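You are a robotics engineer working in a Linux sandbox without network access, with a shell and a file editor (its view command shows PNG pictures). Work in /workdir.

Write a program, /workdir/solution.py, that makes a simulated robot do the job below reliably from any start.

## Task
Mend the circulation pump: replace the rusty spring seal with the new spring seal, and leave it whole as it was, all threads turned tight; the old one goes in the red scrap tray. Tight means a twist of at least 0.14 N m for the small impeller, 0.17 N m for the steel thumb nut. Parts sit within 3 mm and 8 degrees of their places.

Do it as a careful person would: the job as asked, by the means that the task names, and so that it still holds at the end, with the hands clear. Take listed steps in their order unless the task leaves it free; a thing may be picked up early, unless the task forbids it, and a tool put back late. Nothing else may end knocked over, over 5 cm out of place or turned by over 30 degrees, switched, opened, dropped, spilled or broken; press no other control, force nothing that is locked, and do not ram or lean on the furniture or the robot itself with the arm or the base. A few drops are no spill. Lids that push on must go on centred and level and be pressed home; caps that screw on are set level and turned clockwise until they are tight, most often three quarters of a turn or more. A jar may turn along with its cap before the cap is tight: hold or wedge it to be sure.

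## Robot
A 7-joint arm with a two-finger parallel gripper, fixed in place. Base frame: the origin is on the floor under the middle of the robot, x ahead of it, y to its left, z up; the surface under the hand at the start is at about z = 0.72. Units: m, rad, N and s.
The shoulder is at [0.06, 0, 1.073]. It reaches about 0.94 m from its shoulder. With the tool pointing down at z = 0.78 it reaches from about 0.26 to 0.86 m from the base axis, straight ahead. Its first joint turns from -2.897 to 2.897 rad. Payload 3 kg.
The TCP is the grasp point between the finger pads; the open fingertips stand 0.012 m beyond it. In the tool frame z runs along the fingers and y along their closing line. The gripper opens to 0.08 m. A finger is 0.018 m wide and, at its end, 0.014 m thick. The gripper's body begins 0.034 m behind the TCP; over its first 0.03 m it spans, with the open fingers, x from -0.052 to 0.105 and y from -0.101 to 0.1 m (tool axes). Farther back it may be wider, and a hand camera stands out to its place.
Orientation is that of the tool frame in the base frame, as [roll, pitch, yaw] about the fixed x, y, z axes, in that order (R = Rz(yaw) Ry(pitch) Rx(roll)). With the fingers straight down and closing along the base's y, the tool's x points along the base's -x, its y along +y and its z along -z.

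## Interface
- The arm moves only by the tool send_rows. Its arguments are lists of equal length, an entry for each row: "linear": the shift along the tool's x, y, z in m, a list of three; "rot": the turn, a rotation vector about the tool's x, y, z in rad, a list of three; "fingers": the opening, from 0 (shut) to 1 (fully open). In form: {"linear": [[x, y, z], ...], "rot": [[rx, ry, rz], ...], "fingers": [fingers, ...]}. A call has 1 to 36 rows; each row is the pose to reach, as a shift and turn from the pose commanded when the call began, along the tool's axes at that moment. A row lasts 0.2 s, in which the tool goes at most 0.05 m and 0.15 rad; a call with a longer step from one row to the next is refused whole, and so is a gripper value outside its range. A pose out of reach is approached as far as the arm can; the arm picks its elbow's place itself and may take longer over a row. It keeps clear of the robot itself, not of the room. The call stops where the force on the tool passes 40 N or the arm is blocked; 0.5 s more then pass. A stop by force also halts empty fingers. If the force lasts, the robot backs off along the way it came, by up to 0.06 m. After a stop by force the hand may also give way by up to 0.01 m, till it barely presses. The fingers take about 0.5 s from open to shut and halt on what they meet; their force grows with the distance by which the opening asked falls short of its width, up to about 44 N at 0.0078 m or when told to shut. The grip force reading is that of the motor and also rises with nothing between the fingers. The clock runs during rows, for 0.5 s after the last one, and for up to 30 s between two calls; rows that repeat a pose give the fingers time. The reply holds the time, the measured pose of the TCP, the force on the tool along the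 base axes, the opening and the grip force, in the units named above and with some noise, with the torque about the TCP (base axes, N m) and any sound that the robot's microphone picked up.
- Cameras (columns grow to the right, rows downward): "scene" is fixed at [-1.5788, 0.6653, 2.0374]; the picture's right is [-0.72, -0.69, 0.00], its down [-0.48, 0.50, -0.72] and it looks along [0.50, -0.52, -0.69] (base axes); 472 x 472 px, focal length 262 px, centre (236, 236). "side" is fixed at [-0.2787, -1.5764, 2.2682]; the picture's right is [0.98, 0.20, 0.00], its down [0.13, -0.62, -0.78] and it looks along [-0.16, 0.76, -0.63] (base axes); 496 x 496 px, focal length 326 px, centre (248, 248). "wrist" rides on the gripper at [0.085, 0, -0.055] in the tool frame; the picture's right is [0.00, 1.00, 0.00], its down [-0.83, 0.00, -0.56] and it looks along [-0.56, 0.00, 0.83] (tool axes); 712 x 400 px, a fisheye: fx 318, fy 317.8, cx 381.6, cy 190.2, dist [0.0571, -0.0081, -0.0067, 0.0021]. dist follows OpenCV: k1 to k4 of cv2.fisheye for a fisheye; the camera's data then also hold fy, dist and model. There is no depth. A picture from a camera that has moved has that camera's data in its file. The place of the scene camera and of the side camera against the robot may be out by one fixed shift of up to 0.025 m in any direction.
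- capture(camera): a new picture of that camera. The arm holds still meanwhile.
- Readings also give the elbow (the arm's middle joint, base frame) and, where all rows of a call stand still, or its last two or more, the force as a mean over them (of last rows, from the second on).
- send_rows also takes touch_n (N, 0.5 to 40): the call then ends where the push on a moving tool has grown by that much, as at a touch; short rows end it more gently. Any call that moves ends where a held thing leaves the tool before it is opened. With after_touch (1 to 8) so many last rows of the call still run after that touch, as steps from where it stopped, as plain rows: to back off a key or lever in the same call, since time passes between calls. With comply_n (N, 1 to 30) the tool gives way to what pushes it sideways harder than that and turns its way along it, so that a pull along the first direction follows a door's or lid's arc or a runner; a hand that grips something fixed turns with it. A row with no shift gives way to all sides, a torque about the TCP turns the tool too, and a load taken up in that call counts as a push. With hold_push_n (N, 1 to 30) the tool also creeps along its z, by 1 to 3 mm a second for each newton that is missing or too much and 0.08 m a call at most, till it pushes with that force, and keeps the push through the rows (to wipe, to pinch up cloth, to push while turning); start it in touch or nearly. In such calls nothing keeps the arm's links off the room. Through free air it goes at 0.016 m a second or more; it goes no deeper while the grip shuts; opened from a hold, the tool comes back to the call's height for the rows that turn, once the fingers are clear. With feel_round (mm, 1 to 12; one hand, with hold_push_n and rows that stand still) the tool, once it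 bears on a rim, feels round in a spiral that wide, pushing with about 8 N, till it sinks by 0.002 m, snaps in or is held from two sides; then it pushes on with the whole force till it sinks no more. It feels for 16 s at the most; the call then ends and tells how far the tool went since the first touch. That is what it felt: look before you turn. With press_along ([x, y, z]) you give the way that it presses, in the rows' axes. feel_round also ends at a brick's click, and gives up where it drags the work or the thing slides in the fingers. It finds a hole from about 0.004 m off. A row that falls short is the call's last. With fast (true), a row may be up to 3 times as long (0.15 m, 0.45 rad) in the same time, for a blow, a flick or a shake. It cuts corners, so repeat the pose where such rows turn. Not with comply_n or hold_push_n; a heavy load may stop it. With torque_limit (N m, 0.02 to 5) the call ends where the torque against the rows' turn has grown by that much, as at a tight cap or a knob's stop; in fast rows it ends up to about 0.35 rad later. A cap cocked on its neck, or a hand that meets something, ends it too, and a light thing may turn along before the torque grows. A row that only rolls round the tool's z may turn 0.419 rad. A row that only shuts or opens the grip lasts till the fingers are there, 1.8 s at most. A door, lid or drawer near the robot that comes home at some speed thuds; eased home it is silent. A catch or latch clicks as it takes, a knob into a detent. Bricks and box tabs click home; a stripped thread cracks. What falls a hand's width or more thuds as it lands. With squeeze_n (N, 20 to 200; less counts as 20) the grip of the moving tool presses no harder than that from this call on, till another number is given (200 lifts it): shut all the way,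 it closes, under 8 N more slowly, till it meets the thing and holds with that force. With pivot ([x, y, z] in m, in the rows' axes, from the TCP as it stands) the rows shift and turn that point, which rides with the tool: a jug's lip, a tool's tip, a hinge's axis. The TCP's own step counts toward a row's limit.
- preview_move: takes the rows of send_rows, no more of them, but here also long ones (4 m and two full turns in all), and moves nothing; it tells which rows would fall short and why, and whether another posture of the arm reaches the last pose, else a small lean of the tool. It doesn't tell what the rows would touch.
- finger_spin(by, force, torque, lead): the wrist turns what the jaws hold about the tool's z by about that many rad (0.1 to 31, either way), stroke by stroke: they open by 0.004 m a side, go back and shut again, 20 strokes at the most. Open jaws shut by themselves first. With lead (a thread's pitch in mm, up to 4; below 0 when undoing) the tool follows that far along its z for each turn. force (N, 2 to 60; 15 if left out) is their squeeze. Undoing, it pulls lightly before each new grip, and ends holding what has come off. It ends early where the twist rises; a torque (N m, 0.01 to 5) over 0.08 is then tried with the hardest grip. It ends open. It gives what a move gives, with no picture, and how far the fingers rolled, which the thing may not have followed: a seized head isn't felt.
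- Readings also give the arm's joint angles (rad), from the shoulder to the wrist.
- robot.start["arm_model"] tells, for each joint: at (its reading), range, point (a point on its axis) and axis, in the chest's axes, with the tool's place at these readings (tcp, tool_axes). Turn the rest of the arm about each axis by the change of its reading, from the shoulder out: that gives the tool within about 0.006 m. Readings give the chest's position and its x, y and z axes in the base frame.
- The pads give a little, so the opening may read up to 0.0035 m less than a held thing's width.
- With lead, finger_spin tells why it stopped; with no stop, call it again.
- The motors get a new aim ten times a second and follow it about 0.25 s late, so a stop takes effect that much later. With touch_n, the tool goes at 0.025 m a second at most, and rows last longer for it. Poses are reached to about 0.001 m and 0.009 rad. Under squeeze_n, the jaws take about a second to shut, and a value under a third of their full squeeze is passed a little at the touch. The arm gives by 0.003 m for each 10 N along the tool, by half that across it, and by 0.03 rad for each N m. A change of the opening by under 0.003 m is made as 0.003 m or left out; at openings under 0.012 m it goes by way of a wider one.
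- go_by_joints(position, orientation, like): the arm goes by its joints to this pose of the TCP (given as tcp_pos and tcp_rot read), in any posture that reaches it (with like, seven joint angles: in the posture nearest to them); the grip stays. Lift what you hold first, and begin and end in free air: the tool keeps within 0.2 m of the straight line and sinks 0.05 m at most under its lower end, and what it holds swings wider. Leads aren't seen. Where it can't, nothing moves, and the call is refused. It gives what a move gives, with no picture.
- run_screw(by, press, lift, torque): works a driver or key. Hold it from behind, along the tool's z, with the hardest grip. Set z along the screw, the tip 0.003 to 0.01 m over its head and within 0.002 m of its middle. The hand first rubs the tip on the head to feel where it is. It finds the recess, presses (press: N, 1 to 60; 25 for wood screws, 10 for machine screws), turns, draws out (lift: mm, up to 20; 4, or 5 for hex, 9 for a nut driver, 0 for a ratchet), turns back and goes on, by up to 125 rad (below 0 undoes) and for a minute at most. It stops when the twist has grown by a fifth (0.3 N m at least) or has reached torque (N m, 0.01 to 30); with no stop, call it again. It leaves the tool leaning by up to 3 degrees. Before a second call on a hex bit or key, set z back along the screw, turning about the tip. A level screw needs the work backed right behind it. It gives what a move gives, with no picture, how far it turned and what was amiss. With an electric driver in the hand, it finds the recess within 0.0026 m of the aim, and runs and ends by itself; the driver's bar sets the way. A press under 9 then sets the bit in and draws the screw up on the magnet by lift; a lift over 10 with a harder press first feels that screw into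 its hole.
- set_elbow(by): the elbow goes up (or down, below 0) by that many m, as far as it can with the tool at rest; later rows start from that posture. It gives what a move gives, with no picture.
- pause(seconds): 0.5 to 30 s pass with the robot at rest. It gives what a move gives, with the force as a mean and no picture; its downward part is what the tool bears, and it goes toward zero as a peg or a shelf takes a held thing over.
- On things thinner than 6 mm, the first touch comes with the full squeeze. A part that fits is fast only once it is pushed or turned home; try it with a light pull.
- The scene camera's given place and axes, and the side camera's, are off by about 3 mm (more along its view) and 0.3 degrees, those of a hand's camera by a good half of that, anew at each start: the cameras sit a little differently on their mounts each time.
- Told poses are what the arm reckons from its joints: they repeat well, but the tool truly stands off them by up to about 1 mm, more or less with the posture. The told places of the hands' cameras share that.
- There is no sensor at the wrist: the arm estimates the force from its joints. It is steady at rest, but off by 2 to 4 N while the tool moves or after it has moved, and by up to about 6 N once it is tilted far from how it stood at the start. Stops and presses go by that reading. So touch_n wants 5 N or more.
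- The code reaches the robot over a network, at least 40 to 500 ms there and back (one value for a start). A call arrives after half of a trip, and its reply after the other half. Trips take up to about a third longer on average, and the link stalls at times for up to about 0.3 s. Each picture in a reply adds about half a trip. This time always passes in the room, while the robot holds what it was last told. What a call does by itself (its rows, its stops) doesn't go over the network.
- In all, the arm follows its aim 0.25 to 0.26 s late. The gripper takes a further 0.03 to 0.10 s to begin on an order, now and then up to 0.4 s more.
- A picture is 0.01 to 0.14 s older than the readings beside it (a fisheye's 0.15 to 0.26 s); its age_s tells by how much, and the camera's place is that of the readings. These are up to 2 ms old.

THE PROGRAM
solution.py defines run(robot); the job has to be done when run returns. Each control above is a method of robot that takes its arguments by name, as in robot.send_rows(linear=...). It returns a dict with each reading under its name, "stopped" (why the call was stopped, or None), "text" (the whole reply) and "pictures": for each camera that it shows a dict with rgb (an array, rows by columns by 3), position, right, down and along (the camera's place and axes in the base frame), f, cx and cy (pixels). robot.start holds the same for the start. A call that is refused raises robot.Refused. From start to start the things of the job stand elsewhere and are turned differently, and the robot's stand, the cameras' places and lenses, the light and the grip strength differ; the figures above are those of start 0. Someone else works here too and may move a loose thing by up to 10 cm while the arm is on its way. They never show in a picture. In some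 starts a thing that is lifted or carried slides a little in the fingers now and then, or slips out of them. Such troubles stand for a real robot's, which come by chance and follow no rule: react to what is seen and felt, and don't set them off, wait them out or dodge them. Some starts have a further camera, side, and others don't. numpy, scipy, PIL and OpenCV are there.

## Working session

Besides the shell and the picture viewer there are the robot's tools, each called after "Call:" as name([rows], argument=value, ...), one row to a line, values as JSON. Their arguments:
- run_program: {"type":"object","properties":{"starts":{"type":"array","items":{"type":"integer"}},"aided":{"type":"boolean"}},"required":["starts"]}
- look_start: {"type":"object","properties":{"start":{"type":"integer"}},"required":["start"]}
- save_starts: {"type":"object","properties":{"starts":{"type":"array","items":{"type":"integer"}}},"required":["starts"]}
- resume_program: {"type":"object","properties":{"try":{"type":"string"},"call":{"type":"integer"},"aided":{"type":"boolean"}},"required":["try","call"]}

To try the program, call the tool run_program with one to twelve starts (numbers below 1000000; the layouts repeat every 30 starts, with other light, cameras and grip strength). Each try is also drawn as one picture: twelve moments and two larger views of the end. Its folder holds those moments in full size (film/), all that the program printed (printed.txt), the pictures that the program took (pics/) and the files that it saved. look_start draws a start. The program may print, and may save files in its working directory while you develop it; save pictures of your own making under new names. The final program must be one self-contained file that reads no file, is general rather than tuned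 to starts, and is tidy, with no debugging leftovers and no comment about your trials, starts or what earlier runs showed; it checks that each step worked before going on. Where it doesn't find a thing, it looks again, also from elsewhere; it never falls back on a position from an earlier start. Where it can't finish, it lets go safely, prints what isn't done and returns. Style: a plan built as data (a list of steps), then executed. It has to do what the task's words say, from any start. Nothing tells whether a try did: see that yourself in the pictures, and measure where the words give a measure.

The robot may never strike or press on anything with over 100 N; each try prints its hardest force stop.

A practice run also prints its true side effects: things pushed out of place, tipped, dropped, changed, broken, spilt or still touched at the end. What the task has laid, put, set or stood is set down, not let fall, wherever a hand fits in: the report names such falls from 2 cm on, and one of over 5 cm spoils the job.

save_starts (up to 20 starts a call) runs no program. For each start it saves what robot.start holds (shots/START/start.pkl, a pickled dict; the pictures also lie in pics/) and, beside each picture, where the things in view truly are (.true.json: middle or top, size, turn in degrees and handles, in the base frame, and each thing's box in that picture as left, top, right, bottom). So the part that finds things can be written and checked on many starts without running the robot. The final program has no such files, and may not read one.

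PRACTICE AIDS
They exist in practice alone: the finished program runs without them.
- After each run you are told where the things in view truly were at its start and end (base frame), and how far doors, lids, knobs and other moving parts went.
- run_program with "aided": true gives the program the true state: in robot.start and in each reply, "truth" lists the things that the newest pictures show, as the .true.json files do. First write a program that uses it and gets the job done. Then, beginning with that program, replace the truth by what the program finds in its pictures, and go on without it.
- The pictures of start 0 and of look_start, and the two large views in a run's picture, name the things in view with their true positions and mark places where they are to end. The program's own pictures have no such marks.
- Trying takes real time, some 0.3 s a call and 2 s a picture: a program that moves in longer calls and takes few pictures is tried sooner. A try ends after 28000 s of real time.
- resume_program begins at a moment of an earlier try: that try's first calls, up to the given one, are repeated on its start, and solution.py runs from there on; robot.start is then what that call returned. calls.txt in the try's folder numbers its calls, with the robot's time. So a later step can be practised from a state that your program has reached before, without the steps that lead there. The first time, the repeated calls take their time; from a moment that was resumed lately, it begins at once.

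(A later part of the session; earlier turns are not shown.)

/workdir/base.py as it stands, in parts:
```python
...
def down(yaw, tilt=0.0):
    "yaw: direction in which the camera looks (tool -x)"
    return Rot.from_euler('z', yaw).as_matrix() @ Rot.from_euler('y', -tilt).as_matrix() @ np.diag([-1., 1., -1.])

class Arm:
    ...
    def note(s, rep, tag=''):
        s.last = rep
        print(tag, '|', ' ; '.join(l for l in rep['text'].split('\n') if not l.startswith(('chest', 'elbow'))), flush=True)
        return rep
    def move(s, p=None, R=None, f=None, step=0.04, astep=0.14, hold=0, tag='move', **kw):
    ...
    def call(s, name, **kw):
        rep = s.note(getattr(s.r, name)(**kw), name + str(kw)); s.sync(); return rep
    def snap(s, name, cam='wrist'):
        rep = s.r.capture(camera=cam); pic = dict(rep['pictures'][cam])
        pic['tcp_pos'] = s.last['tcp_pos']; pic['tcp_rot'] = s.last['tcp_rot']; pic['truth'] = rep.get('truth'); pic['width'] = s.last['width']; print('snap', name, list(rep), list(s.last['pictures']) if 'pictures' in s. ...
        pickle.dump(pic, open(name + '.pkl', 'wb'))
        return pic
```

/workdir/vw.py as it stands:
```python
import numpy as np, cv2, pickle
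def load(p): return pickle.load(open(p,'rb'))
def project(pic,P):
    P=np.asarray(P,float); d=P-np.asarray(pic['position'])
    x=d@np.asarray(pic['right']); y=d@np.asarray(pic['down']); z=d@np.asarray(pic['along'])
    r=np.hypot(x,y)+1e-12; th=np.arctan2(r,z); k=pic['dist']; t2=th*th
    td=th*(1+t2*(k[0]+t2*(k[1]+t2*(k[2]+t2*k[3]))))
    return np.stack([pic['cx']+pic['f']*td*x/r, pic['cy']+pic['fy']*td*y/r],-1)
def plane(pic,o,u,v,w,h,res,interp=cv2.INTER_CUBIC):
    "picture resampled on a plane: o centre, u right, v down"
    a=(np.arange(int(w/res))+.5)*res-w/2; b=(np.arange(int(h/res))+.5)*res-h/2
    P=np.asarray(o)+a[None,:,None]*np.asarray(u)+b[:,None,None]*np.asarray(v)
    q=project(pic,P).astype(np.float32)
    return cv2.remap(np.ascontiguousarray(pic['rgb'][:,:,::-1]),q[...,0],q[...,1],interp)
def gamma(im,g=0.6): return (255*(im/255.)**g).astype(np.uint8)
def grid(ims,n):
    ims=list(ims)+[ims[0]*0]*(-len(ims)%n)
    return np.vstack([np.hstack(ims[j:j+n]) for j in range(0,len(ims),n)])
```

View /workdir/v/a.png

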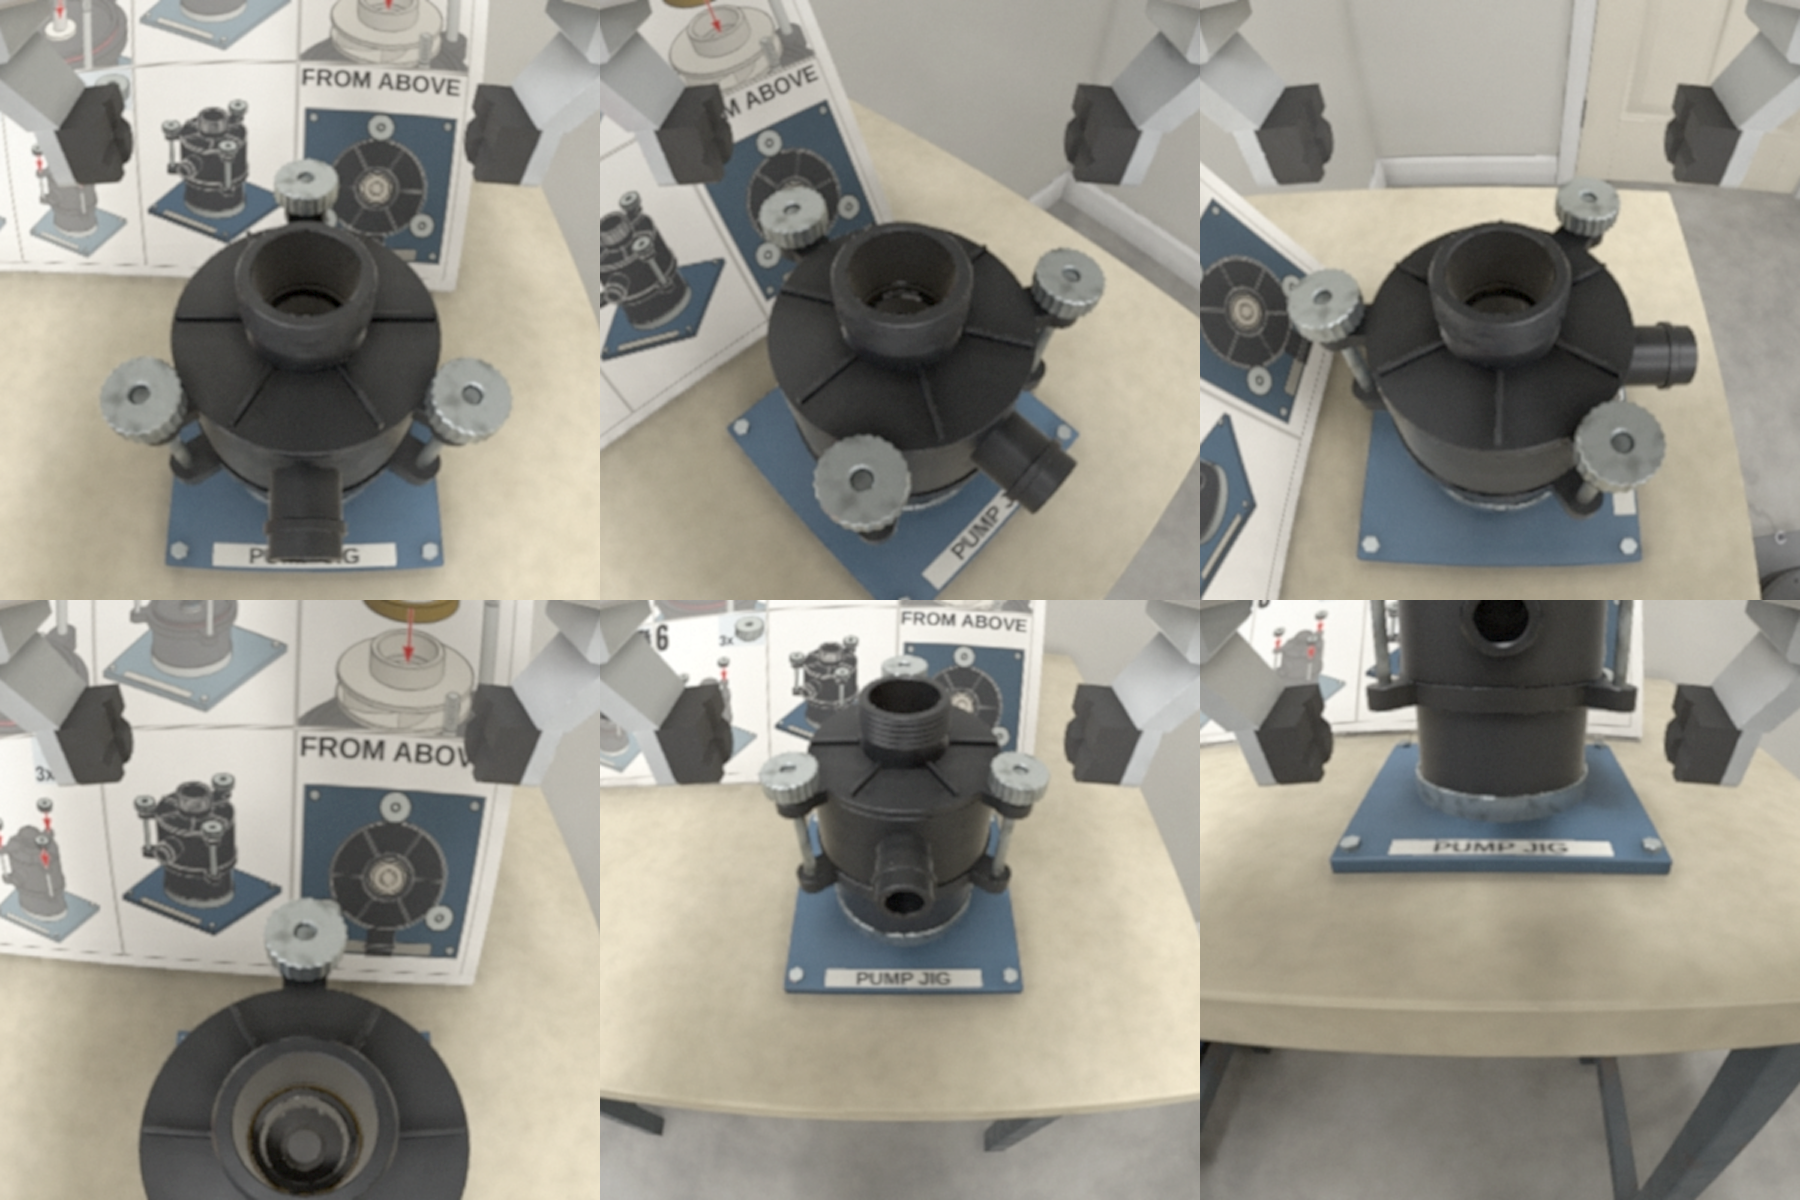

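```bash
cd /workdir; cat >> vw.py <<'E'
def overlay(pic,circles,centre,half=100,scale=3,g=0.6,flip=True):
    "circles: (x,y,z,r,colour); crop about the 3-d point centre"
    c=project(pic,centre); x0,y0=int(c[0])-half,int(c[1])-half
    im=cv2.copyMakeBorder(np.ascontiguousarray(pic['rgb'][:,:,::-1]),400,400,400,400,0)[y0+400:y0+400+2*half,x0+400:x0+400+2*half]
    im=gamma(cv2.resize(im,None,fx=scale,fy=scale,interpolation=cv2.INTER_CUBIC),g)
    for x,y,z,r,col in circles:
        t=np.linspace(0,2*np.pi,48,endpoint=False)
        q=project(pic,np.c_[x+r*np.cos(t),y+r*np.sin(t),z+0*t])
        for u,v in (q-[x0,y0]+.5)*scale-.5: cv2.circle(im,(int(round(u*8)),int(round(v*8))),8,col,-1,cv2.LINE_AA,3)
    return im[::-1,::-1].copy() if flip else im
E
python3 -c "
from vw import *
C=(0.555,0.244)
cs=[(*C,0.868,0.018,(0,255,0)),(*C,0.850,0.018,(0,255,255)),(*C,0.840,0.042,(0,0,255)),(*C,0.788,0.042,(255,0,255))]
for n in [(0.596,0.285),(0.498,0.254),(0.565,0.187)]: cs+=[(*n,0.854,0.0125,(255,0,0)),(*n,0.841,0.0125,(255,255,0))]
ims=[overlay(load(f'runs/004_start0/{n}.pkl'),cs,(*C,0.83),half=140,scale=2.5) for n in ['pump0','pump2','pumpside0','pumptop']]
cv2.imwrite('v/a.png',grid(ims,2))
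"
```

```text
(no output)
```

View /workdir/v/a.png

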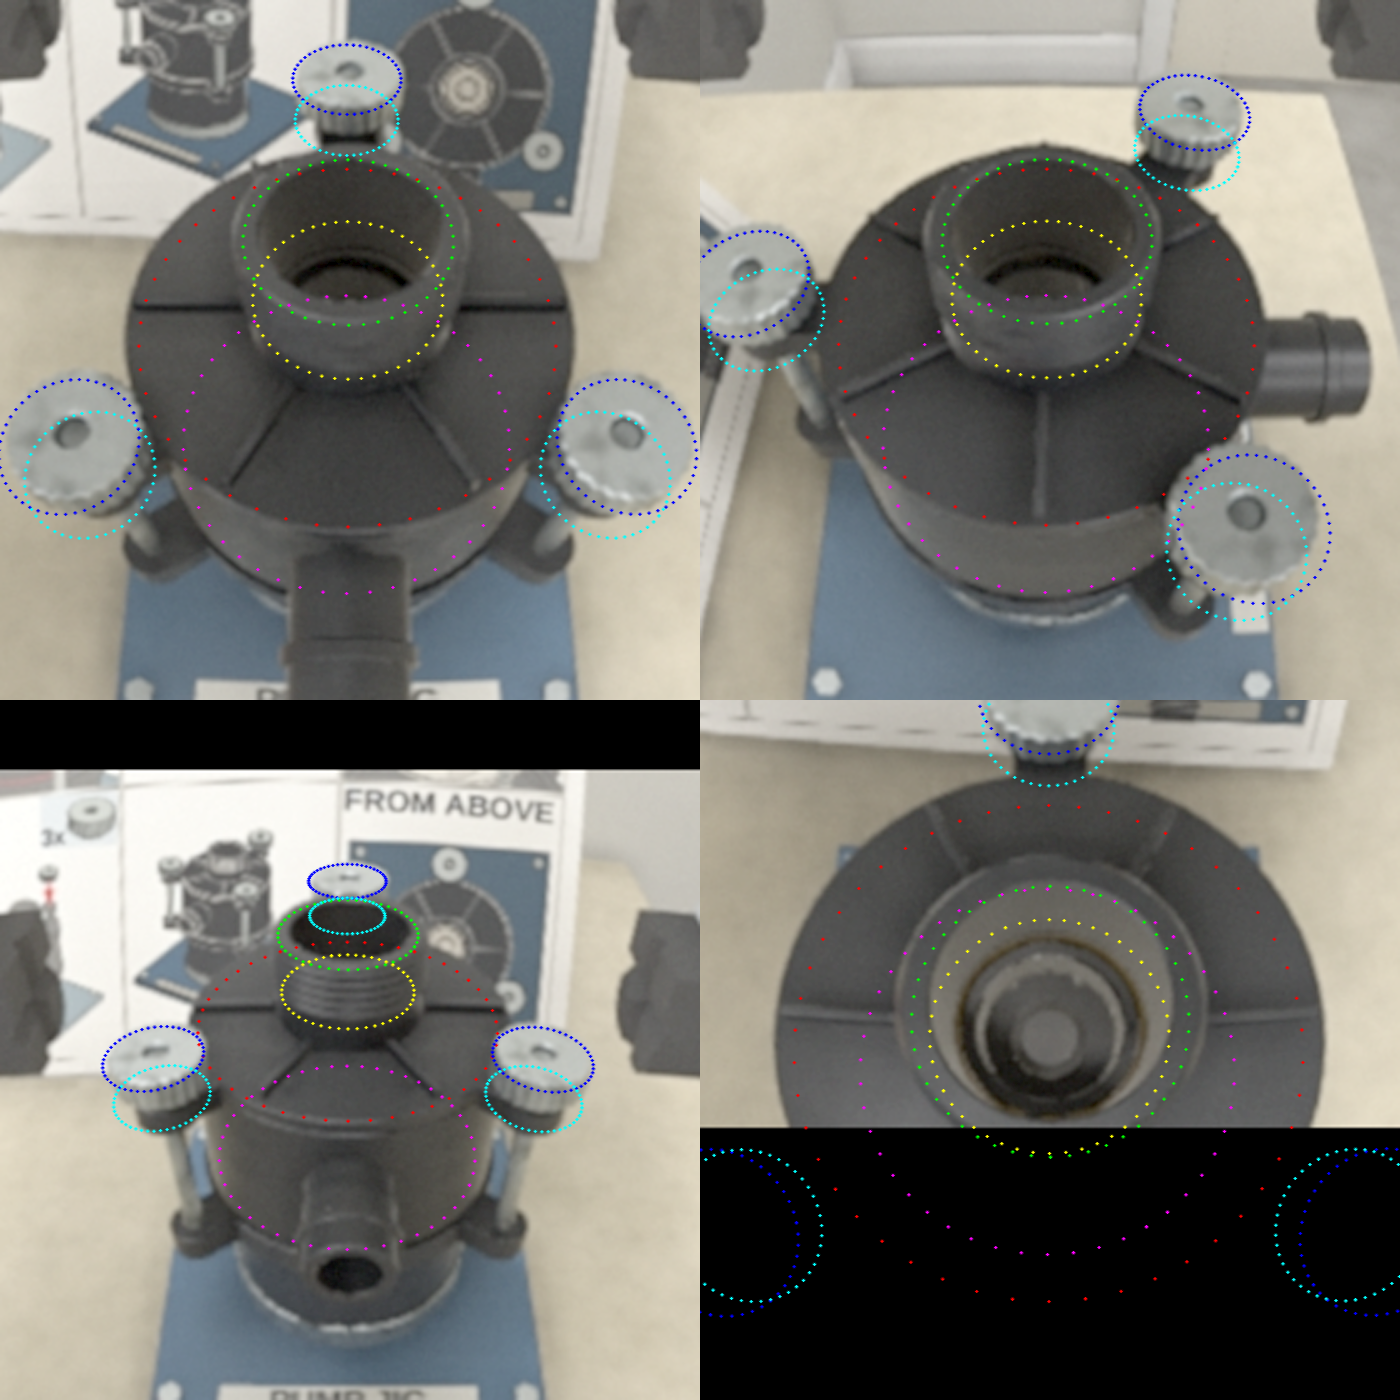

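```bash
cd /workdir; python3 - <<'E'
s=open('base.py').read()
s=s.replace("; print('snap', name, list(rep), list(s.last['pictures']) if 'pictures' in s.last else None, rep['text'][:200])","; print('snap', name, [(t['name'], t.get('centre'), t.get('foot_top_z'), t.get('yaw'), t.get('tilt')) for t in rep.get('truth', []) if 'tray' not in t['name'] and 'leaflet' not in t['name']])")
s=s.replace("('chest', 'elbow')","('chest', 'elbow', 'joint angles')")
open('base.py','w').write(s)
E
cat > ex2.py <<'E'
def run(robot):
    a = Arm(robot)
    N = [(0.596,0.285),(0.498,0.254),(0.565,0.187)]
    n = N[1]
    a.move([*n, 0.90], down(np.radians(45)), f=0.5, hold=2)
    a.move([*n, 0.8565], step=0.01, hold=3)
    a.snap('n0')
    a.move(f=0, hold=2, squeeze_n=20); a.snap('n1')
    for i in range(5):
        a.call('finger_spin', by=-6.28, lead=-1.0)
        a.snap(f'n{i+2}')
E
cat base.py ex2.py > solution.py
```

```text
(no output)
```

Call:
run_program(starts=[0], aided=true)

```text
start 0: the program ran to its end; ended at 163 s after 15 calls; force stops 0; side effects: none; picture: runs/005_start0/film.png
truly, at the start (base frame, m): new spring seal middle [0.347, 0.446, 0.728], turned 7.0 degrees; small pump housing middle [0.553, 0.241, 0.828], turned -45.0 degrees; steel thumb nut middle [0.596, 0.285, 0.847], turned -45.0 degrees; steel thumb nut middle [0.498, 0.254, 0.847], turned -45.0 degrees; steel thumb nut middle [0.565, 0.187, 0.847], turned -45.0 degrees; red scrap tray top [0.265, 0.503, 0.724], turned 46.0 degrees; pump leaflet middle [0.63, 0.465, 0.853], turned -49.0 degrees; red scrap tray middle [0.265, 0.503, 0.735], turned 46.0 degrees
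truly, at the end (base frame, m): new spring seal middle [0.347, 0.446, 0.728], turned 7.0 degrees; small pump housing middle [0.553, 0.241, 0.828], turned -45.0 degrees; steel thumb nut middle [0.596, 0.285, 0.847], turned -45.0 degrees; steel thumb nut middle [0.498, 0.254, 0.852], turned -48.0 degrees; steel thumb nut middle [0.565, 0.187, 0.847], turned -45.0 degrees; red scrap tray top [0.265, 0.503, 0.724], turned 46.0 degrees; pump leaflet middle [0.63, 0.465, 0.853], turned -49.0 degrees; red scrap tray middle [0.265, 0.503, 0.735], turned 46.0 degrees
wrist_force: [-0.6, 0.3, -1.6] ; mean force: [-0.64, 0.27, -1.63] ; ft_torque: [0.21, 0.08, -0.12] ; width: 0.0385 ; grip_force: 0.1 ; fingers rolled: -6.283 ; strokes: 3
snap n3 [('new spring seal', [0.347, 0.446, 0.728], [0.72, 0.736], 7.0, 0), ('small pump housing', [0.553, 0.241, 0.828], [0.788, 0.868], -45.0, 0), ('steel thumb nut', [0.596, 0.285, 0.847], [0.841, 0.854], -45.0, 0), ('steel thumb nut', [0.498, 0.254, 0.849], [0.843, 0.856], -46.0, 0), ('steel thumb nut', [0.565, 0.187, 0.847], [0.841, 0.854], -45.0, 0)]
finger_spin{'by': -6.28, 'lead': -1.0} | time_s: 96.5 ; tcp_pos: [0.4989, 0.2538, 0.8604] ; tcp_rot: [3.138, -0.007, 0.787] ; wrist_force: [-1.3, 1.0, -2.0] ; mean force: [-1.29, 0.99, -2.01] ; ft_torque: [0.19, -0.02, -0.09] ; width: 0.0385 ; grip_force: 0.1 ; fingers rolled: -6.283 ; strokes: 3
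snap n4 [('new spring seal', [0.347, 0.446, 0.728], [0.72, 0.736], 7.0, 0), ('small pump housing', [0.553, 0.241, 0.828], [0.788, 0.868], -45.0, 0), ('steel thumb nut', [0.596, 0.285, 0.847], [0.841, 0.854], -45.0, 0), ('steel thumb nut', [0.498, 0.254, 0.85], [0.844, 0.857], -46.0, 0), ('steel thumb nut', [0.565, 0.187, 0.847], [0.841, 0.854], -45.0, 0)]
finger_spin{'by': -6.28, 'lead': -1.0} | time_s: 129.2 ; tcp_pos: [0.4982, 0.2534, 0.8616] ; tcp_rot: [3.139, -0.012, 0.787] ; wrist_force: [-0.8, 1.1, 0.8] ; mean force: [-0.79, 1.07, 0.74] ; ft_torque: [0.24, -0.24, -0.06] ; width: 0.0385 ; grip_force: 0.1 ; fingers rolled: -6.283 ; strokes: 3
snap n5 [('new spring seal', [0.347, 0.446, 0.728], [0.72, 0.736], 7.0, 0), ('small pump housing', [0.553, 0.241, 0.828], [0.788, 0.868], -45.0, 0), ('steel thumb nut', [0.596, 0.285, 0.847], [0.841, 0.854], -45.0, 0), ('steel thumb nut', [0.498, 0.254, 0.851], [0.845, 0.858], -47.0, 0), ('steel thumb nut', [0.565, 0.187, 0.847], [0.841, 0.854], -45.0, 0)]
finger_spin{'by': -6.28, 'lead': -1.0} | time_s: 162.2 ; tcp_pos: [0.4986, 0.2537, 0.8626] ; tcp_rot: [-3.14, -0.014, 0.782] ; wrist_force: [-1.3, 0.7, -0.2] ; mean force: [-1.27, 0.74, -0.25] ; ft_torque: [0.09, -0.14, -0.13] ; width: 0.0381 ; grip_force: 0.0 ; fingers rolled: -6.283 ; strokes: 3
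snap n6 [('new spring seal', [0.347, 0.446, 0.728], [0.72, 0.736], 7.0, 0), ('small pump housing', [0.553, 0.241, 0.828], [0.788, 0.868], -45.0, 0), ('steel thumb nut', [0.596, 0.285, 0.847], [0.841, 0.854], -45.0, 0), ('steel thumb nut', [0.498, 0.254, 0.852], [0.846, 0.859], -48.0, 0), ('steel thumb nut', [0.565, 0.187, 0.847], [0.841, 0.854], -45.0, 0)]
```

```bash
cd /workdir; grep -v ^snap runs/005_start0/printed.txt | head -6; python3 -c "
from vw import *
ims=[gamma(cv2.resize(load(f'runs/005_start0/{n}.pkl')['rgb'][::-1,::-1,::-1][20:220,230:430],None,fx=2,fy=2,interpolation=cv2.INTER_CUBIC),.7) for n in ['n0','n1','n6']]
cv2.imwrite('v/a.png',grid(ims,3))
"
```

```text
move | time_s: 2.2 ; tcp_pos: [0.4981, 0.2541, 0.8994] ; tcp_rot: [-3.14, -0.002, -2.353] ; wrist_force: [-2.5, 0.5, -0.3] ; mean force: [-1.41, 0.89, -0.74] ; ft_torque: [-0.03, -0.14, 0.12] ; width: 0.0399 ; grip_force: 0.0 ; joints allow a turn about the tool's z of: [2.443, -3.491]
move | time_s: 4.5 ; tcp_pos: [0.4975, 0.2541, 0.8567] ; tcp_rot: [-3.14, -0.002, -2.353] ; wrist_force: [-2.3, 0.2, -0.1] ; mean force: [-2.18, 0.47, -0.35] ; ft_torque: [0.08, -0.14, -0.06] ; width: 0.0399 ; grip_force: 0.0 ; joints allow a turn about the tool's z of: [2.967, -4.014]
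move | time_s: 6.9 ; tcp_pos: [0.4982, 0.2531, 0.8566] ; tcp_rot: [-3.138, -0.002, -2.354] ; wrist_force: [0.0, -1.4, -0.5] ; mean force: [-0.84, -0.78, -0.37] ; ft_torque: [0.02, -0.08, -0.02] ; width: 0.0245 ; grip_force: 16.7 ; joints allow a turn about the tool's z of: [2.967, -4.014]
finger_spin{'by': -6.28, 'lead': -1.0} | time_s: 30.9 ; tcp_pos: [0.4992, 0.2541, 0.8576] ; tcp_rot: [3.133, -0.002, 0.785] ; wrist_force: [-1.0, 1.6, -0.3] ; mean force: [-1.01, 1.66, -0.32] ; ft_torque: [0.06, -0.2, -0.02] ; width: 0.0385 ; grip_force: 0.1 ; fingers rolled: -6.283 ; strokes: 3
finger_spin{'by': -6.28, 'lead': -1.0} | time_s: 63.8 ; tcp_pos: [0.4989, 0.2539, 0.8592] ; tcp_rot: [3.137, -0.002, 0.791] ; wrist_force: [-0.6, 0.3, -1.6] ; mean force: [-0.64, 0.27, -1.63] ; ft_torque: [0.21, 0.08, -0.12] ; width: 0.0385 ; grip_force: 0.1 ; fingers rolled: -6.283 ; strokes: 3
finger_spin{'by': -6.28, 'lead': -1.0} | time_s: 96.5 ; tcp_pos: [0.4989, 0.2538, 0.8604] ; tcp_rot: [3.138, -0.007, 0.787] ; wrist_force: [-1.3, 1.0, -2.0] ; mean force: [-1.29, 0.99, -2.01] ; ft_torque: [0.19, -0.02, -0.09] ; width: 0.0385 ; grip_force: 0.1 ; fingers rolled: -6.283 ; strokes: 3
```

View /workdir/v/a.png

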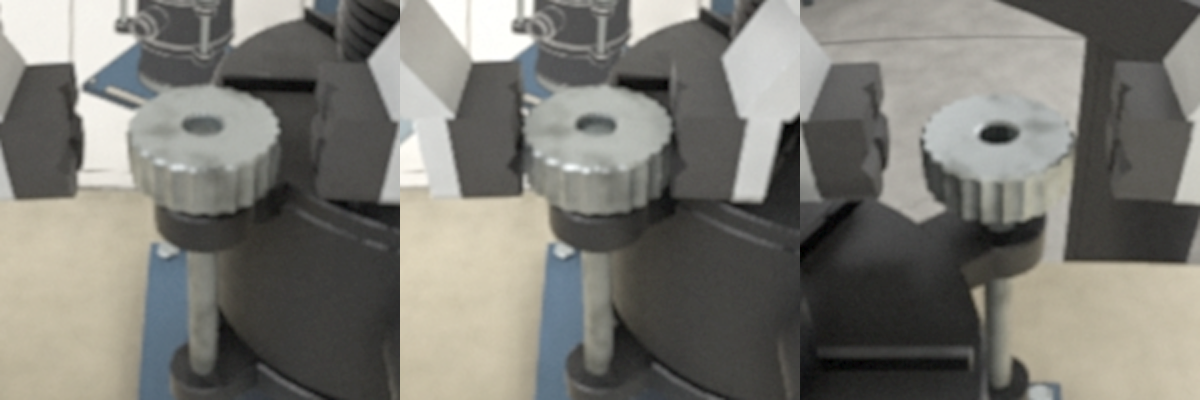

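```bash
cd /workdir; cat > ex2.py <<'E'
def run(robot):
    a = Arm(robot)
    for i in range(3):
        r = a.call('finger_spin', by=-18, lead=-1.0)
        a.snap(f'n{i+2}')
        if r['width'] < 0.03: break
    a.move(a.p + [0, 0, 0.02], f=0 if r['width'] < 0.03 else None, step=0.005, hold=2); a.snap('up')
E
cat base.py ex2.py > solution.py
```

```text
(no output)
```

Call:
resume_program(try="005_start0", call=14, aided=true)

```text
start 0: the program ran to its end; ended at 196 s after 4 calls; force stops 0; side effects: we nut1 is still touched; picture: runs/006_start0/film.png
truly, at the start (base frame, m): new spring seal middle [0.347, 0.446, 0.728], turned 7.0 degrees; small pump housing middle [0.553, 0.241, 0.828], turned -45.0 degrees; steel thumb nut middle [0.596, 0.285, 0.847], turned -45.0 degrees; steel thumb nut middle [0.498, 0.254, 0.847], turned -45.0 degrees; steel thumb nut middle [0.565, 0.187, 0.847], turned -45.0 degrees; red scrap tray top [0.265, 0.503, 0.724], turned 46.0 degrees; pump leaflet middle [0.63, 0.465, 0.853], turned -49.0 degrees; red scrap tray middle [0.265, 0.503, 0.735], turned 46.0 degrees
truly, at the end (base frame, m): new spring seal middle [0.347, 0.446, 0.728], turned 7.0 degrees; small pump housing middle [0.553, 0.241, 0.828], turned -45.0 degrees; steel thumb nut middle [0.596, 0.285, 0.847], turned -45.0 degrees; steel thumb nut middle [0.498, 0.254, 0.879], turned -19.0 degrees; steel thumb nut middle [0.565, 0.187, 0.847], turned -45.0 degrees; red scrap tray top [0.265, 0.503, 0.724], turned 46.0 degrees; pump leaflet middle [0.63, 0.465, 0.853], turned -49.0 degrees; red scrap tray middle [0.265, 0.503, 0.735], turned 46.0 degrees
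finger_spin{'by': -18, 'lead': -1.0} | time_s: 193.1 ; tcp_pos: [0.4986, 0.2545, 0.8691] ; tcp_rot: [3.136, -0.017, 1.311] ; wrist_force: [-1.1, 0.5, -0.4] ; ft_torque: [0.17, -0.1, -0.22] ; width: 0.0241 ; grip_force: 17.1 ; fingers rolled: -6.807 ; strokes: 3 ; stopped: it has come off its thread and is still held
snap n2 [('new spring seal', [0.347, 0.446, 0.728], [0.72, 0.736], 7.0, 0), ('small pump housing', [0.553, 0.241, 0.828], [0.788, 0.868], -45.0, 0), ('steel thumb nut', [0.596, 0.285, 0.847], [0.841, 0.854], -45.0, 0), ('steel thumb nut', [0.498, 0.255, 0.858], [0.852, 0.865], -19.0, 0), ('steel thumb nut', [0.565, 0.187, 0.847], [0.841, 0.854], -45.0, 0)]
move | time_s: 195.4 ; tcp_pos: [0.4985, 0.2536, 0.8895] ; tcp_rot: [3.136, -0.017, 1.311] ; wrist_force: [-1.0, 0.4, -0.3] ; mean force: [-1.0, 0.31, -0.31] ; ft_torque: [0.1, 0.01, -0.24] ; width: 0.0241 ; grip_force: 17.1 ; joints allow a turn about the tool's z of: [5.934, -0.349]
snap up [('new spring seal', [0.347, 0.446, 0.728], [0.72, 0.736], 7.0, 0), ('small pump housing', [0.553, 0.241, 0.828], [0.788, 0.868], -45.0, 0), ('steel thumb nut', [0.596, 0.285, 0.847], [0.841, 0.854], -45.0, 0), ('steel thumb nut', [0.498, 0.254, 0.879], [0.872, 0.885], -19.0, 0), ('steel thumb nut', [0.565, 0.187, 0.847], [0.841, 0.854], -45.0, 0)]
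```

```bash
cd /workdir; python3 - <<'E'
s=open('base.py').read()
s=s.replace("""; print('snap', name, [(t['name'], t.get('centre'), t.get('foot_top_z'), t.get('yaw'), t.get('tilt')) for t in rep.get('truth', []) if 'tray' not in t['name'] and 'leaflet' not in t['name']])""","")
s=s.replace("print(tag, '|', ' ; '.join(l for l in rep['text'].split('\\n') if not l.startswith(('chest', 'elbow', 'joint angles'))), flush=True)","s.log.write(tag + ' | ' + ' ; '.join(l for l in rep['text'].split('\\n') if not l.startswith(('chest', 'elbow'))) + '\\n'); s.log.flush()")
s=s.replace("s.n = 0","s.n = 0; s.log = open('log.txt', 'w')")
open('base.py','w').write(s)
E
cat > ex3.py <<'E'
def pump_truth(truth):
    h = [t for t in truth if 'housing' in t['name']][0]
    y = np.radians(h['yaw'] + 90); u = np.array([np.cos(y), np.sin(y), 0]); v = np.array([-u[1], u[0], 0])
    C = np.array([*h['centre'][:2], 0]) + u*0.0035
    return C, y, u, v
def run(robot):
    a = Arm(robot)
    C, y, u, v = pump_truth(robot.start['truth']); Z = np.array([0, 0, 1.])
    a.move(C + v*0.16 - u*0.08 + Z*1.10, down(y, -0.3), hold=1, step=0.048); a.snap('over0')
    a.move(C - v*0.05 - u*0.02 + Z*1.05, down(y, -0.3), hold=1, step=0.048); a.snap('over1')
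    a.move(C + Z*0.93, down(y), hold=1, step=0.048); a.snap('cal0')
    for i, d in enumerate([1.57, 0, -1.57]):
        a.move(C + Z*0.93, down(y + d), hold=1, astep=0.4)
        if d: a.snap(f'cal{i+1}')
E
cat base.py ex3.py > solution.py
```

```text
(no output)
```

Call:
run_program(starts=[3,14,26,27], aided=true)

```text
start 3: the program ran to its end; ended at 12 s after 11 calls; force stops 0; side effects: none; picture: runs/007_start3/film.png
truly, at the start (base frame, m): new spring seal middle [0.538, 0.588, 0.728], turned -74.0 degrees; small pump housing middle [0.588, 0.418, 0.828], turned -45.0 degrees; steel thumb nut middle [0.632, 0.462, 0.847], turned -45.0 degrees; steel thumb nut middle [0.533, 0.431, 0.847], turned -45.0 degrees; steel thumb nut middle [0.601, 0.363, 0.847], turned -45.0 degrees; red scrap tray top [0.317, 0.677, 0.724], turned -77.0 degrees
truly, at the end (base frame, m): new spring seal middle [0.538, 0.588, 0.728], turned -74.0 degrees; wear ring middle [0.591, 0.421, 0.832], turned -45.0 degrees; small pump housing middle [0.588, 0.418, 0.828], turned -45.0 degrees; small impeller middle [0.591, 0.421, 0.823], turned -45.0 degrees; steel thumb nut middle [0.632, 0.462, 0.847], turned -45.0 degrees; steel thumb nut middle [0.533, 0.431, 0.847], turned -45.0 degrees; steel thumb nut middle [0.601, 0.363, 0.847], turned -45.0 degrees; red scrap tray top [0.317, 0.677, 0.724], turned -77.0 degrees; pump leaflet middle [0.668, 0.689, 0.853], turned -36.0 degrees; red scrap tray middle [0.317, 0.677, 0.735], turned -77.0 degrees

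start 14: the program ran to its end; ended at 15 s after 11 calls; force stops 0; side effects: none; picture: runs/007_start14/film.png
truly, at the start (base frame, m): new spring seal middle [0.133, 0.667, 0.728], turned -94.0 degrees; small pump housing middle [0.22, 0.562, 0.828], turned 0.0 degrees; small impeller middle [0.22, 0.565, 0.823], turned 0.0 degrees; steel thumb nut middle [0.22, 0.623, 0.847], turned 0.0 degrees; steel thumb nut middle [0.172, 0.532, 0.847], turned 0.0 degrees; steel thumb nut middle [0.267, 0.532, 0.847], turned 0.0 degrees; red scrap tray top [0.058, 0.489, 0.724], turned -14.0 degrees
truly, at the end (base frame, m): new spring seal middle [0.133, 0.667, 0.728], turned -94.0 degrees; wear ring middle [0.22, 0.565, 0.832], turned 0.0 degrees; small pump housing middle [0.22, 0.562, 0.828], turned 0.0 degrees; small impeller middle [0.22, 0.565, 0.823], turned 0.0 degrees; steel thumb nut middle [0.22, 0.623, 0.847], turned 0.0 degrees; steel thumb nut middle [0.172, 0.532, 0.847], turned 0.0 degrees; steel thumb nut middle [0.267, 0.532, 0.847], turned 0.0 degrees; red scrap tray top [0.058, 0.489, 0.724], turned -14.0 degrees; red scrap tray middle [0.058, 0.489, 0.735], turned -14.0 degrees; pump leaflet middle [0.041, 0.832, 0.853], turned -2.0 degrees

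start 26: the program ran to its end; ended at 12 s after 11 calls; force stops 0; side effects: none; picture: runs/007_start26/film.png
truly, at the start (base frame, m): new spring seal middle [0.65, 0.306, 0.728], turned -51.0 degrees; small pump housing middle [0.588, 0.206, 0.828], turned -45.0 degrees; small impeller middle [0.59, 0.209, 0.823], turned -45.0 degrees; steel thumb nut middle [0.631, 0.25, 0.847], turned -45.0 degrees; steel thumb nut middle [0.533, 0.219, 0.847], turned -45.0 degrees; steel thumb nut middle [0.601, 0.151, 0.847], turned -45.0 degrees; red scrap tray top [0.382, 0.474, 0.724], turned -106.0 degrees
truly, at the end (base frame, m): new spring seal middle [0.65, 0.306, 0.728], turned -51.0 degrees; wear ring middle [0.59, 0.209, 0.832], turned -45.0 degrees; small pump housing middle [0.588, 0.206, 0.828], turned -45.0 degrees; small impeller middle [0.59, 0.209, 0.823], turned -45.0 degrees; steel thumb nut middle [0.631, 0.25, 0.847], turned -45.0 degrees; steel thumb nut middle [0.533, 0.219, 0.847], turned -45.0 degrees; steel thumb nut middle [0.601, 0.151, 0.847], turned -45.0 degrees; red scrap tray top [0.382, 0.474, 0.724], turned -106.0 degrees; pump leaflet middle [0.589, 0.569, 0.853], turned -42.0 degrees; red scrap tray middle [0.382, 0.474, 0.735], turned -106.0 degrees

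start 27: the program ran to its end; ended at 12 s after 11 calls; force stops 0; side effects: none; picture: runs/007_start27/film.png
truly, at the start (base frame, m): new spring seal middle [0.373, 0.549, 0.728], turned 97.0 degrees; small pump housing middle [0.659, 0.348, 0.828], turned -45.0 degrees; steel thumb nut middle [0.702, 0.391, 0.847], turned -45.0 degrees; steel thumb nut middle [0.604, 0.36, 0.847], turned -45.0 degrees; steel thumb nut middle [0.671, 0.293, 0.847], turned -45.0 degrees; red scrap tray top [0.503, 0.499, 0.724], turned -112.0 degrees
truly, at the end (base frame, m): wear ring middle [0.661, 0.35, 0.832], turned -45.0 degrees; small pump housing middle [0.659, 0.348, 0.828], turned -45.0 degrees; small impeller middle [0.661, 0.35, 0.823], turned -45.0 degrees; steel thumb nut middle [0.702, 0.391, 0.847], turned -45.0 degrees; steel thumb nut middle [0.604, 0.36, 0.847], turned -45.0 degrees; steel thumb nut middle [0.671, 0.293, 0.847], turned -45.0 degrees; red scrap tray top [0.503, 0.499, 0.724], turned -112.0 degrees; red scrap tray middle [0.503, 0.499, 0.735], turned -112.0 degrees; pump leaflet middle [0.737, 0.642, 0.853], turned -39.0 degrees
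```

```bash
cd /workdir; ls -la --time-style=full-iso runs/*/log.txt runs/*/film.png
```

```text
-rw-r--r-- 1 agent agent  816505 1970-01-01 00:00:00.000000000 +0000 runs/003_start0/film.png
-rw-r--r-- 1 agent agent  959297 1970-01-01 00:00:00.000000000 +0000 runs/004_start0/film.png
-rw-r--r-- 1 agent agent  961465 1970-01-01 00:00:00.000000000 +0000 runs/005_start0/film.png
-rw-r--r-- 1 agent agent  998373 1970-01-01 00:00:00.000000000 +0000 runs/006_start0/film.png
-rw-r--r-- 1 agent agent  927905 1970-01-01 00:00:00.000000000 +0000 runs/007_start14/film.png
-rw-r--r-- 1 agent agent    1889 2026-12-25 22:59:11.524049095 +0000 runs/007_start14/log.txt
-rw-r--r-- 1 agent agent  890619 1970-01-01 00:00:00.000000000 +0000 runs/007_start26/film.png
-rw-r--r-- 1 agent agent    1884 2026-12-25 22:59:05.106144828 +0000 runs/007_start26/log.txt
-rw-r--r-- 1 agent agent  935579 1970-01-01 00:00:00.000000000 +0000 runs/007_start27/film.png
-rw-r--r-- 1 agent agent    1894 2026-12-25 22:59:04.797020546 +0000 runs/007_start27/log.txt
-rw-r--r-- 1 agent agent 1000486 1970-01-01 00:00:00.000000000 +0000 runs/007_start3/film.png
-rw-r--r-- 1 agent agent    1887 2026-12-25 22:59:05.974961006 +0000 runs/007_start3/log.txt
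```

```bash
cd /workdir; cat runs/007_start14/log.txt | cut -c1-330; python3 -c "
from vw import *
ims=[load(f'runs/007_start{s}/{n}.pkl')['rgb'][::-1,::-1,::-1] for s in (3,14,26,27) for n in ['over0','cal0']]
cv2.imwrite('v/a.png',grid(ims,2))
print(load('runs/007_start3/cal2.pkl' if 0 else 'runs/007_start3/cal3.pkl')['truth'])
"
```

```text
move | time_s: 3.3 ; tcp_pos: [0.0599, 0.4858, 1.0996] ; tcp_rot: [3.142, -0.299, -1.571] ; wrist_force: [-1.3, 0.7, 1.4] ; ft_torque: [-0.16, -0.12, 0.04] ; width: 0.08 ; grip_force: 0.0 ; joint angles: [1.082, -0.024, 0.485, 1.977, 0.009, 1.485, -0.007] ; joints allow a turn about the tool's z of: [1.92, -3.491]
move | time_s: 5.9 ; tcp_pos: [0.2707, 0.5454, 1.0499] ; tcp_rot: [3.141, -0.297, -1.574] ; wrist_force: [-0.6, 1.3, 0.5] ; ft_torque: [-0.12, -0.06, 0.07] ; width: 0.08 ; grip_force: 0.1 ; joint angles: [0.929, 0.318, 0.351, 1.679, -0.192, 1.454, -0.239] ; joints allow a turn about the tool's z of: [2.443, -3.491]
move | time_s: 8.0 ; tcp_pos: [0.22, 0.5654, 0.9299] ; tcp_rot: [3.14, -0.002, -1.574] ; wrist_force: [-1.5, 0.0, 1.2] ; ft_torque: [-0.01, -0.1, 0.1] ; width: 0.08 ; grip_force: 0.1 ; joint angles: [0.97, 0.312, 0.335, 2.063, -0.141, 0.789, -0.176] ; joints allow a turn about the tool's z of: [2.443, -4.014]
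move | time_s: 10.2 ; tcp_pos: [0.2204, 0.5652, 0.9303] ; tcp_rot: [-3.141, 0.0, 0.0] ; wrist_force: [-1.6, 2.3, -0.9] ; ft_torque: [-0.43, -0.12, 0.16] ; width: 0.08 ; grip_force: 0.2 ; joint angles: [0.737, 0.349, 0.579, 2.059, -0.264, 0.805, -1.669] ; joints allow a turn about the tool's z of: [4.014, -2.443]
move | time_s: 12.5 ; tcp_pos: [0.2201, 0.5658, 0.9304] ; tcp_rot: [3.138, 0.003, -1.576] ; wrist_force: [-0.7, 0.3, 0.7] ; ft_torque: [-0.11, -0.09, 0.1] ; width: 0.08 ; grip_force: 0.1 ; joint angles: [0.939, 0.314, 0.367, 2.065, -0.152, 0.785, -0.169] ; joints allow a turn about the tool's z of: [2.443, -4.014]
move | time_s: 14.3 ; tcp_pos: [0.2201, 0.5657, 0.9299] ; tcp_rot: [-3.142, 0.002, 3.14] ; wrist_force: [-1.4, 1.9, 0.5] ; ft_torque: [-0.21, -0.16, 0.11] ; width: 0.08 ; grip_force: 0.1 ; joint angles: [1.171, 0.297, 0.127, 2.065, -0.054, 0.784, 1.333] ; joints allow a turn about the tool's z of: [0.873, -5.585]
[{'name': 'new spring seal', 'centre': [0.538, 0.588, 0.728], 'size': [0.023, 0.023, 0.016], 'yaw': -74.0, 'tilt': 0, 'foot_top_z': [0.72, 0.736]}, {'name': 'wear ring', 'centre': [0.591, 0.421, 0.832], 'size': [0.039, 0.039, 0.008], 'yaw': -45.0, 'tilt': 0, 'foot_top_z': [0.827, 0.836]}, {'name': 'small pump housing', 'centre': [0.588, 0.418, 0.828], 'size': [0.113, 0.141, 0.08], 'yaw': -45.0, 'tilt': 0, 'foot_top_z': [0.788, 0.868]}, {'name': 'small impeller', 'centre': [0.591, 0.421, 0.823], 'size': [0.056, 0.056, 0.031], 'yaw': -45.0, 'tilt': 0, 'foot_top_z': [0.807, 0.838]}, {'name': 'steel thumb nut', 'centre': [0.632, 0.462, 0.847], 'size': [0.025, 0.025, 0.013], 'yaw': -45.0, 'tilt': 0, 'foot_top_z': [0.841, 0.854]}, {'name': 'steel thumb nut', 'centre': [0.533, 0.431, 0.847], 'size': [0.025, 0.025, 0.013], 'yaw': -45.0, 'tilt': 0, 'foot_top_z':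 [0.841, 0.854]}, {'name': 'steel thumb nut', 'centre': [0.601, 0.363, 0.847], 'size': [0.025, 0.025, 0.013], 'yaw': -45.0, 'tilt': 0, 'foot_top_z': [0.841, 0.854]}, {'name': 'red scrap tray', 'top': [0.317, 0.677, 0.724], 'size': [0.11, 0.09], 'yaw': -77.0}, {'name': 'pump leaflet', 'centre': [0.668, 0.689, 0.853], 'size': [0.42, 0.193, 0.265], 'yaw': -36.0, 'tilt': 0, 'foot_top_z': [0.72, 0.985]}, {'name': 'red scrap tray', 'centre': [0.317, 0.677, 0.735], 'size': [0.12, 0.1, 0.03], 'yaw': -77.0, 'tilt': 0, 'foot_top_z': [0.72, 0.75]}]
```

View /workdir/v/a.png

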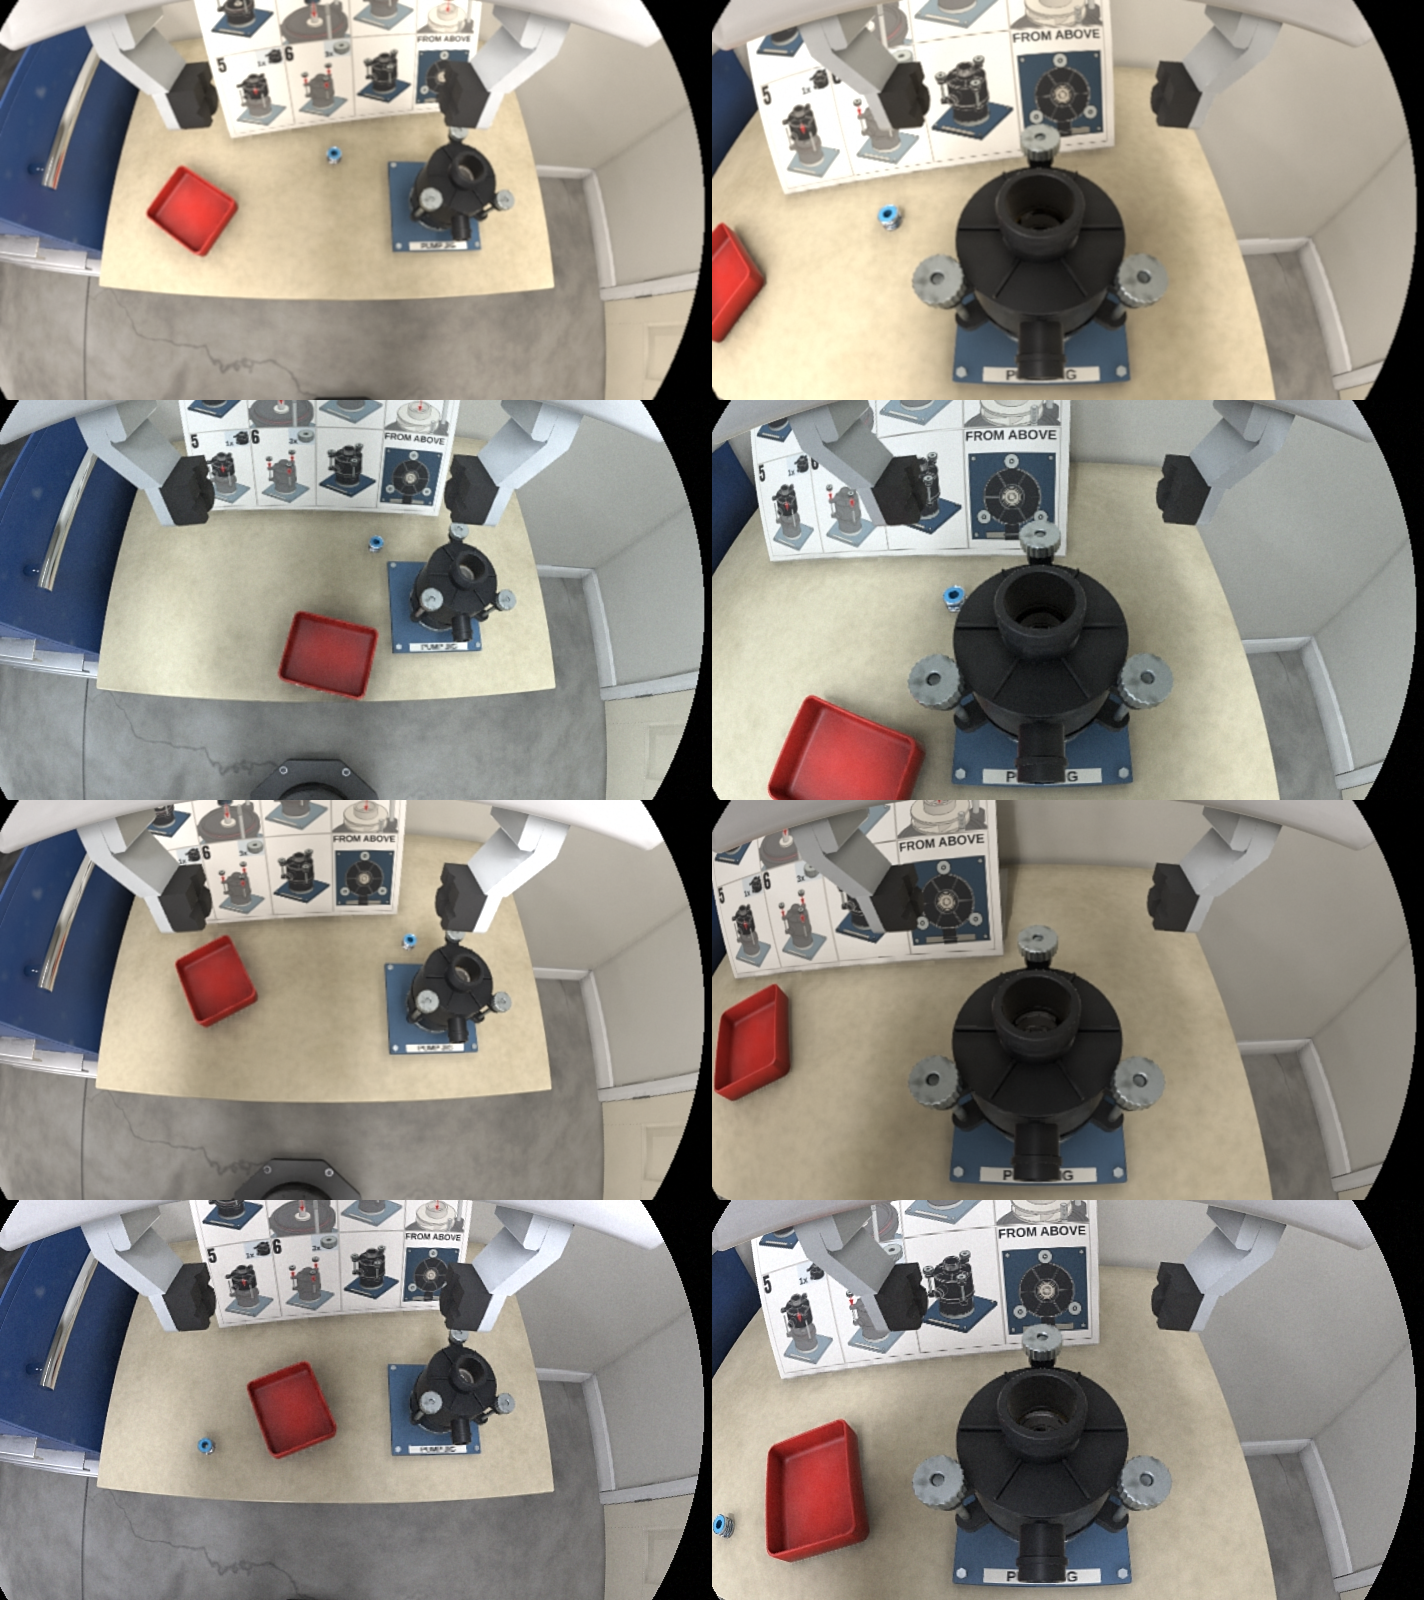

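```bash
cd /workdir; cat >> vw.py <<'E'
def pump_truth(truth):
    h = [t for t in truth if 'housing' in t['name']][0]
    y = np.radians(h['yaw'] + 90); u = np.array([np.cos(y), np.sin(y), 0]); v = np.array([-u[1], u[0], 0])
    C = np.array([*h['centre'][:2], 0]) + u*0.0035
    return C, y, u, v
E
python3 -c "
from vw import *
ims=[]
for s,n in ((3,'over0'),(26,'over1')):
    p=load(f'runs/007_start{s}/{n}.pkl'); C,y,u,v=pump_truth(p['truth'])
    im=plane(p,C+v*0.2+u*0.1+[0,0,0.72],-v,-u,0.9,0.7,0.001)
    for k in range(-3,8): cv2.line(im,(650-k*100,0),(650-k*100,700),(0,200,0),1)
    for k in range(-3,8): cv2.line(im,(0,450-k*100),(900,450-k*100),(0,200,0),1)
    ims.append(im)
cv2.imwrite('v/a.png',grid(ims,2))
"
```

```text
(no output)
```

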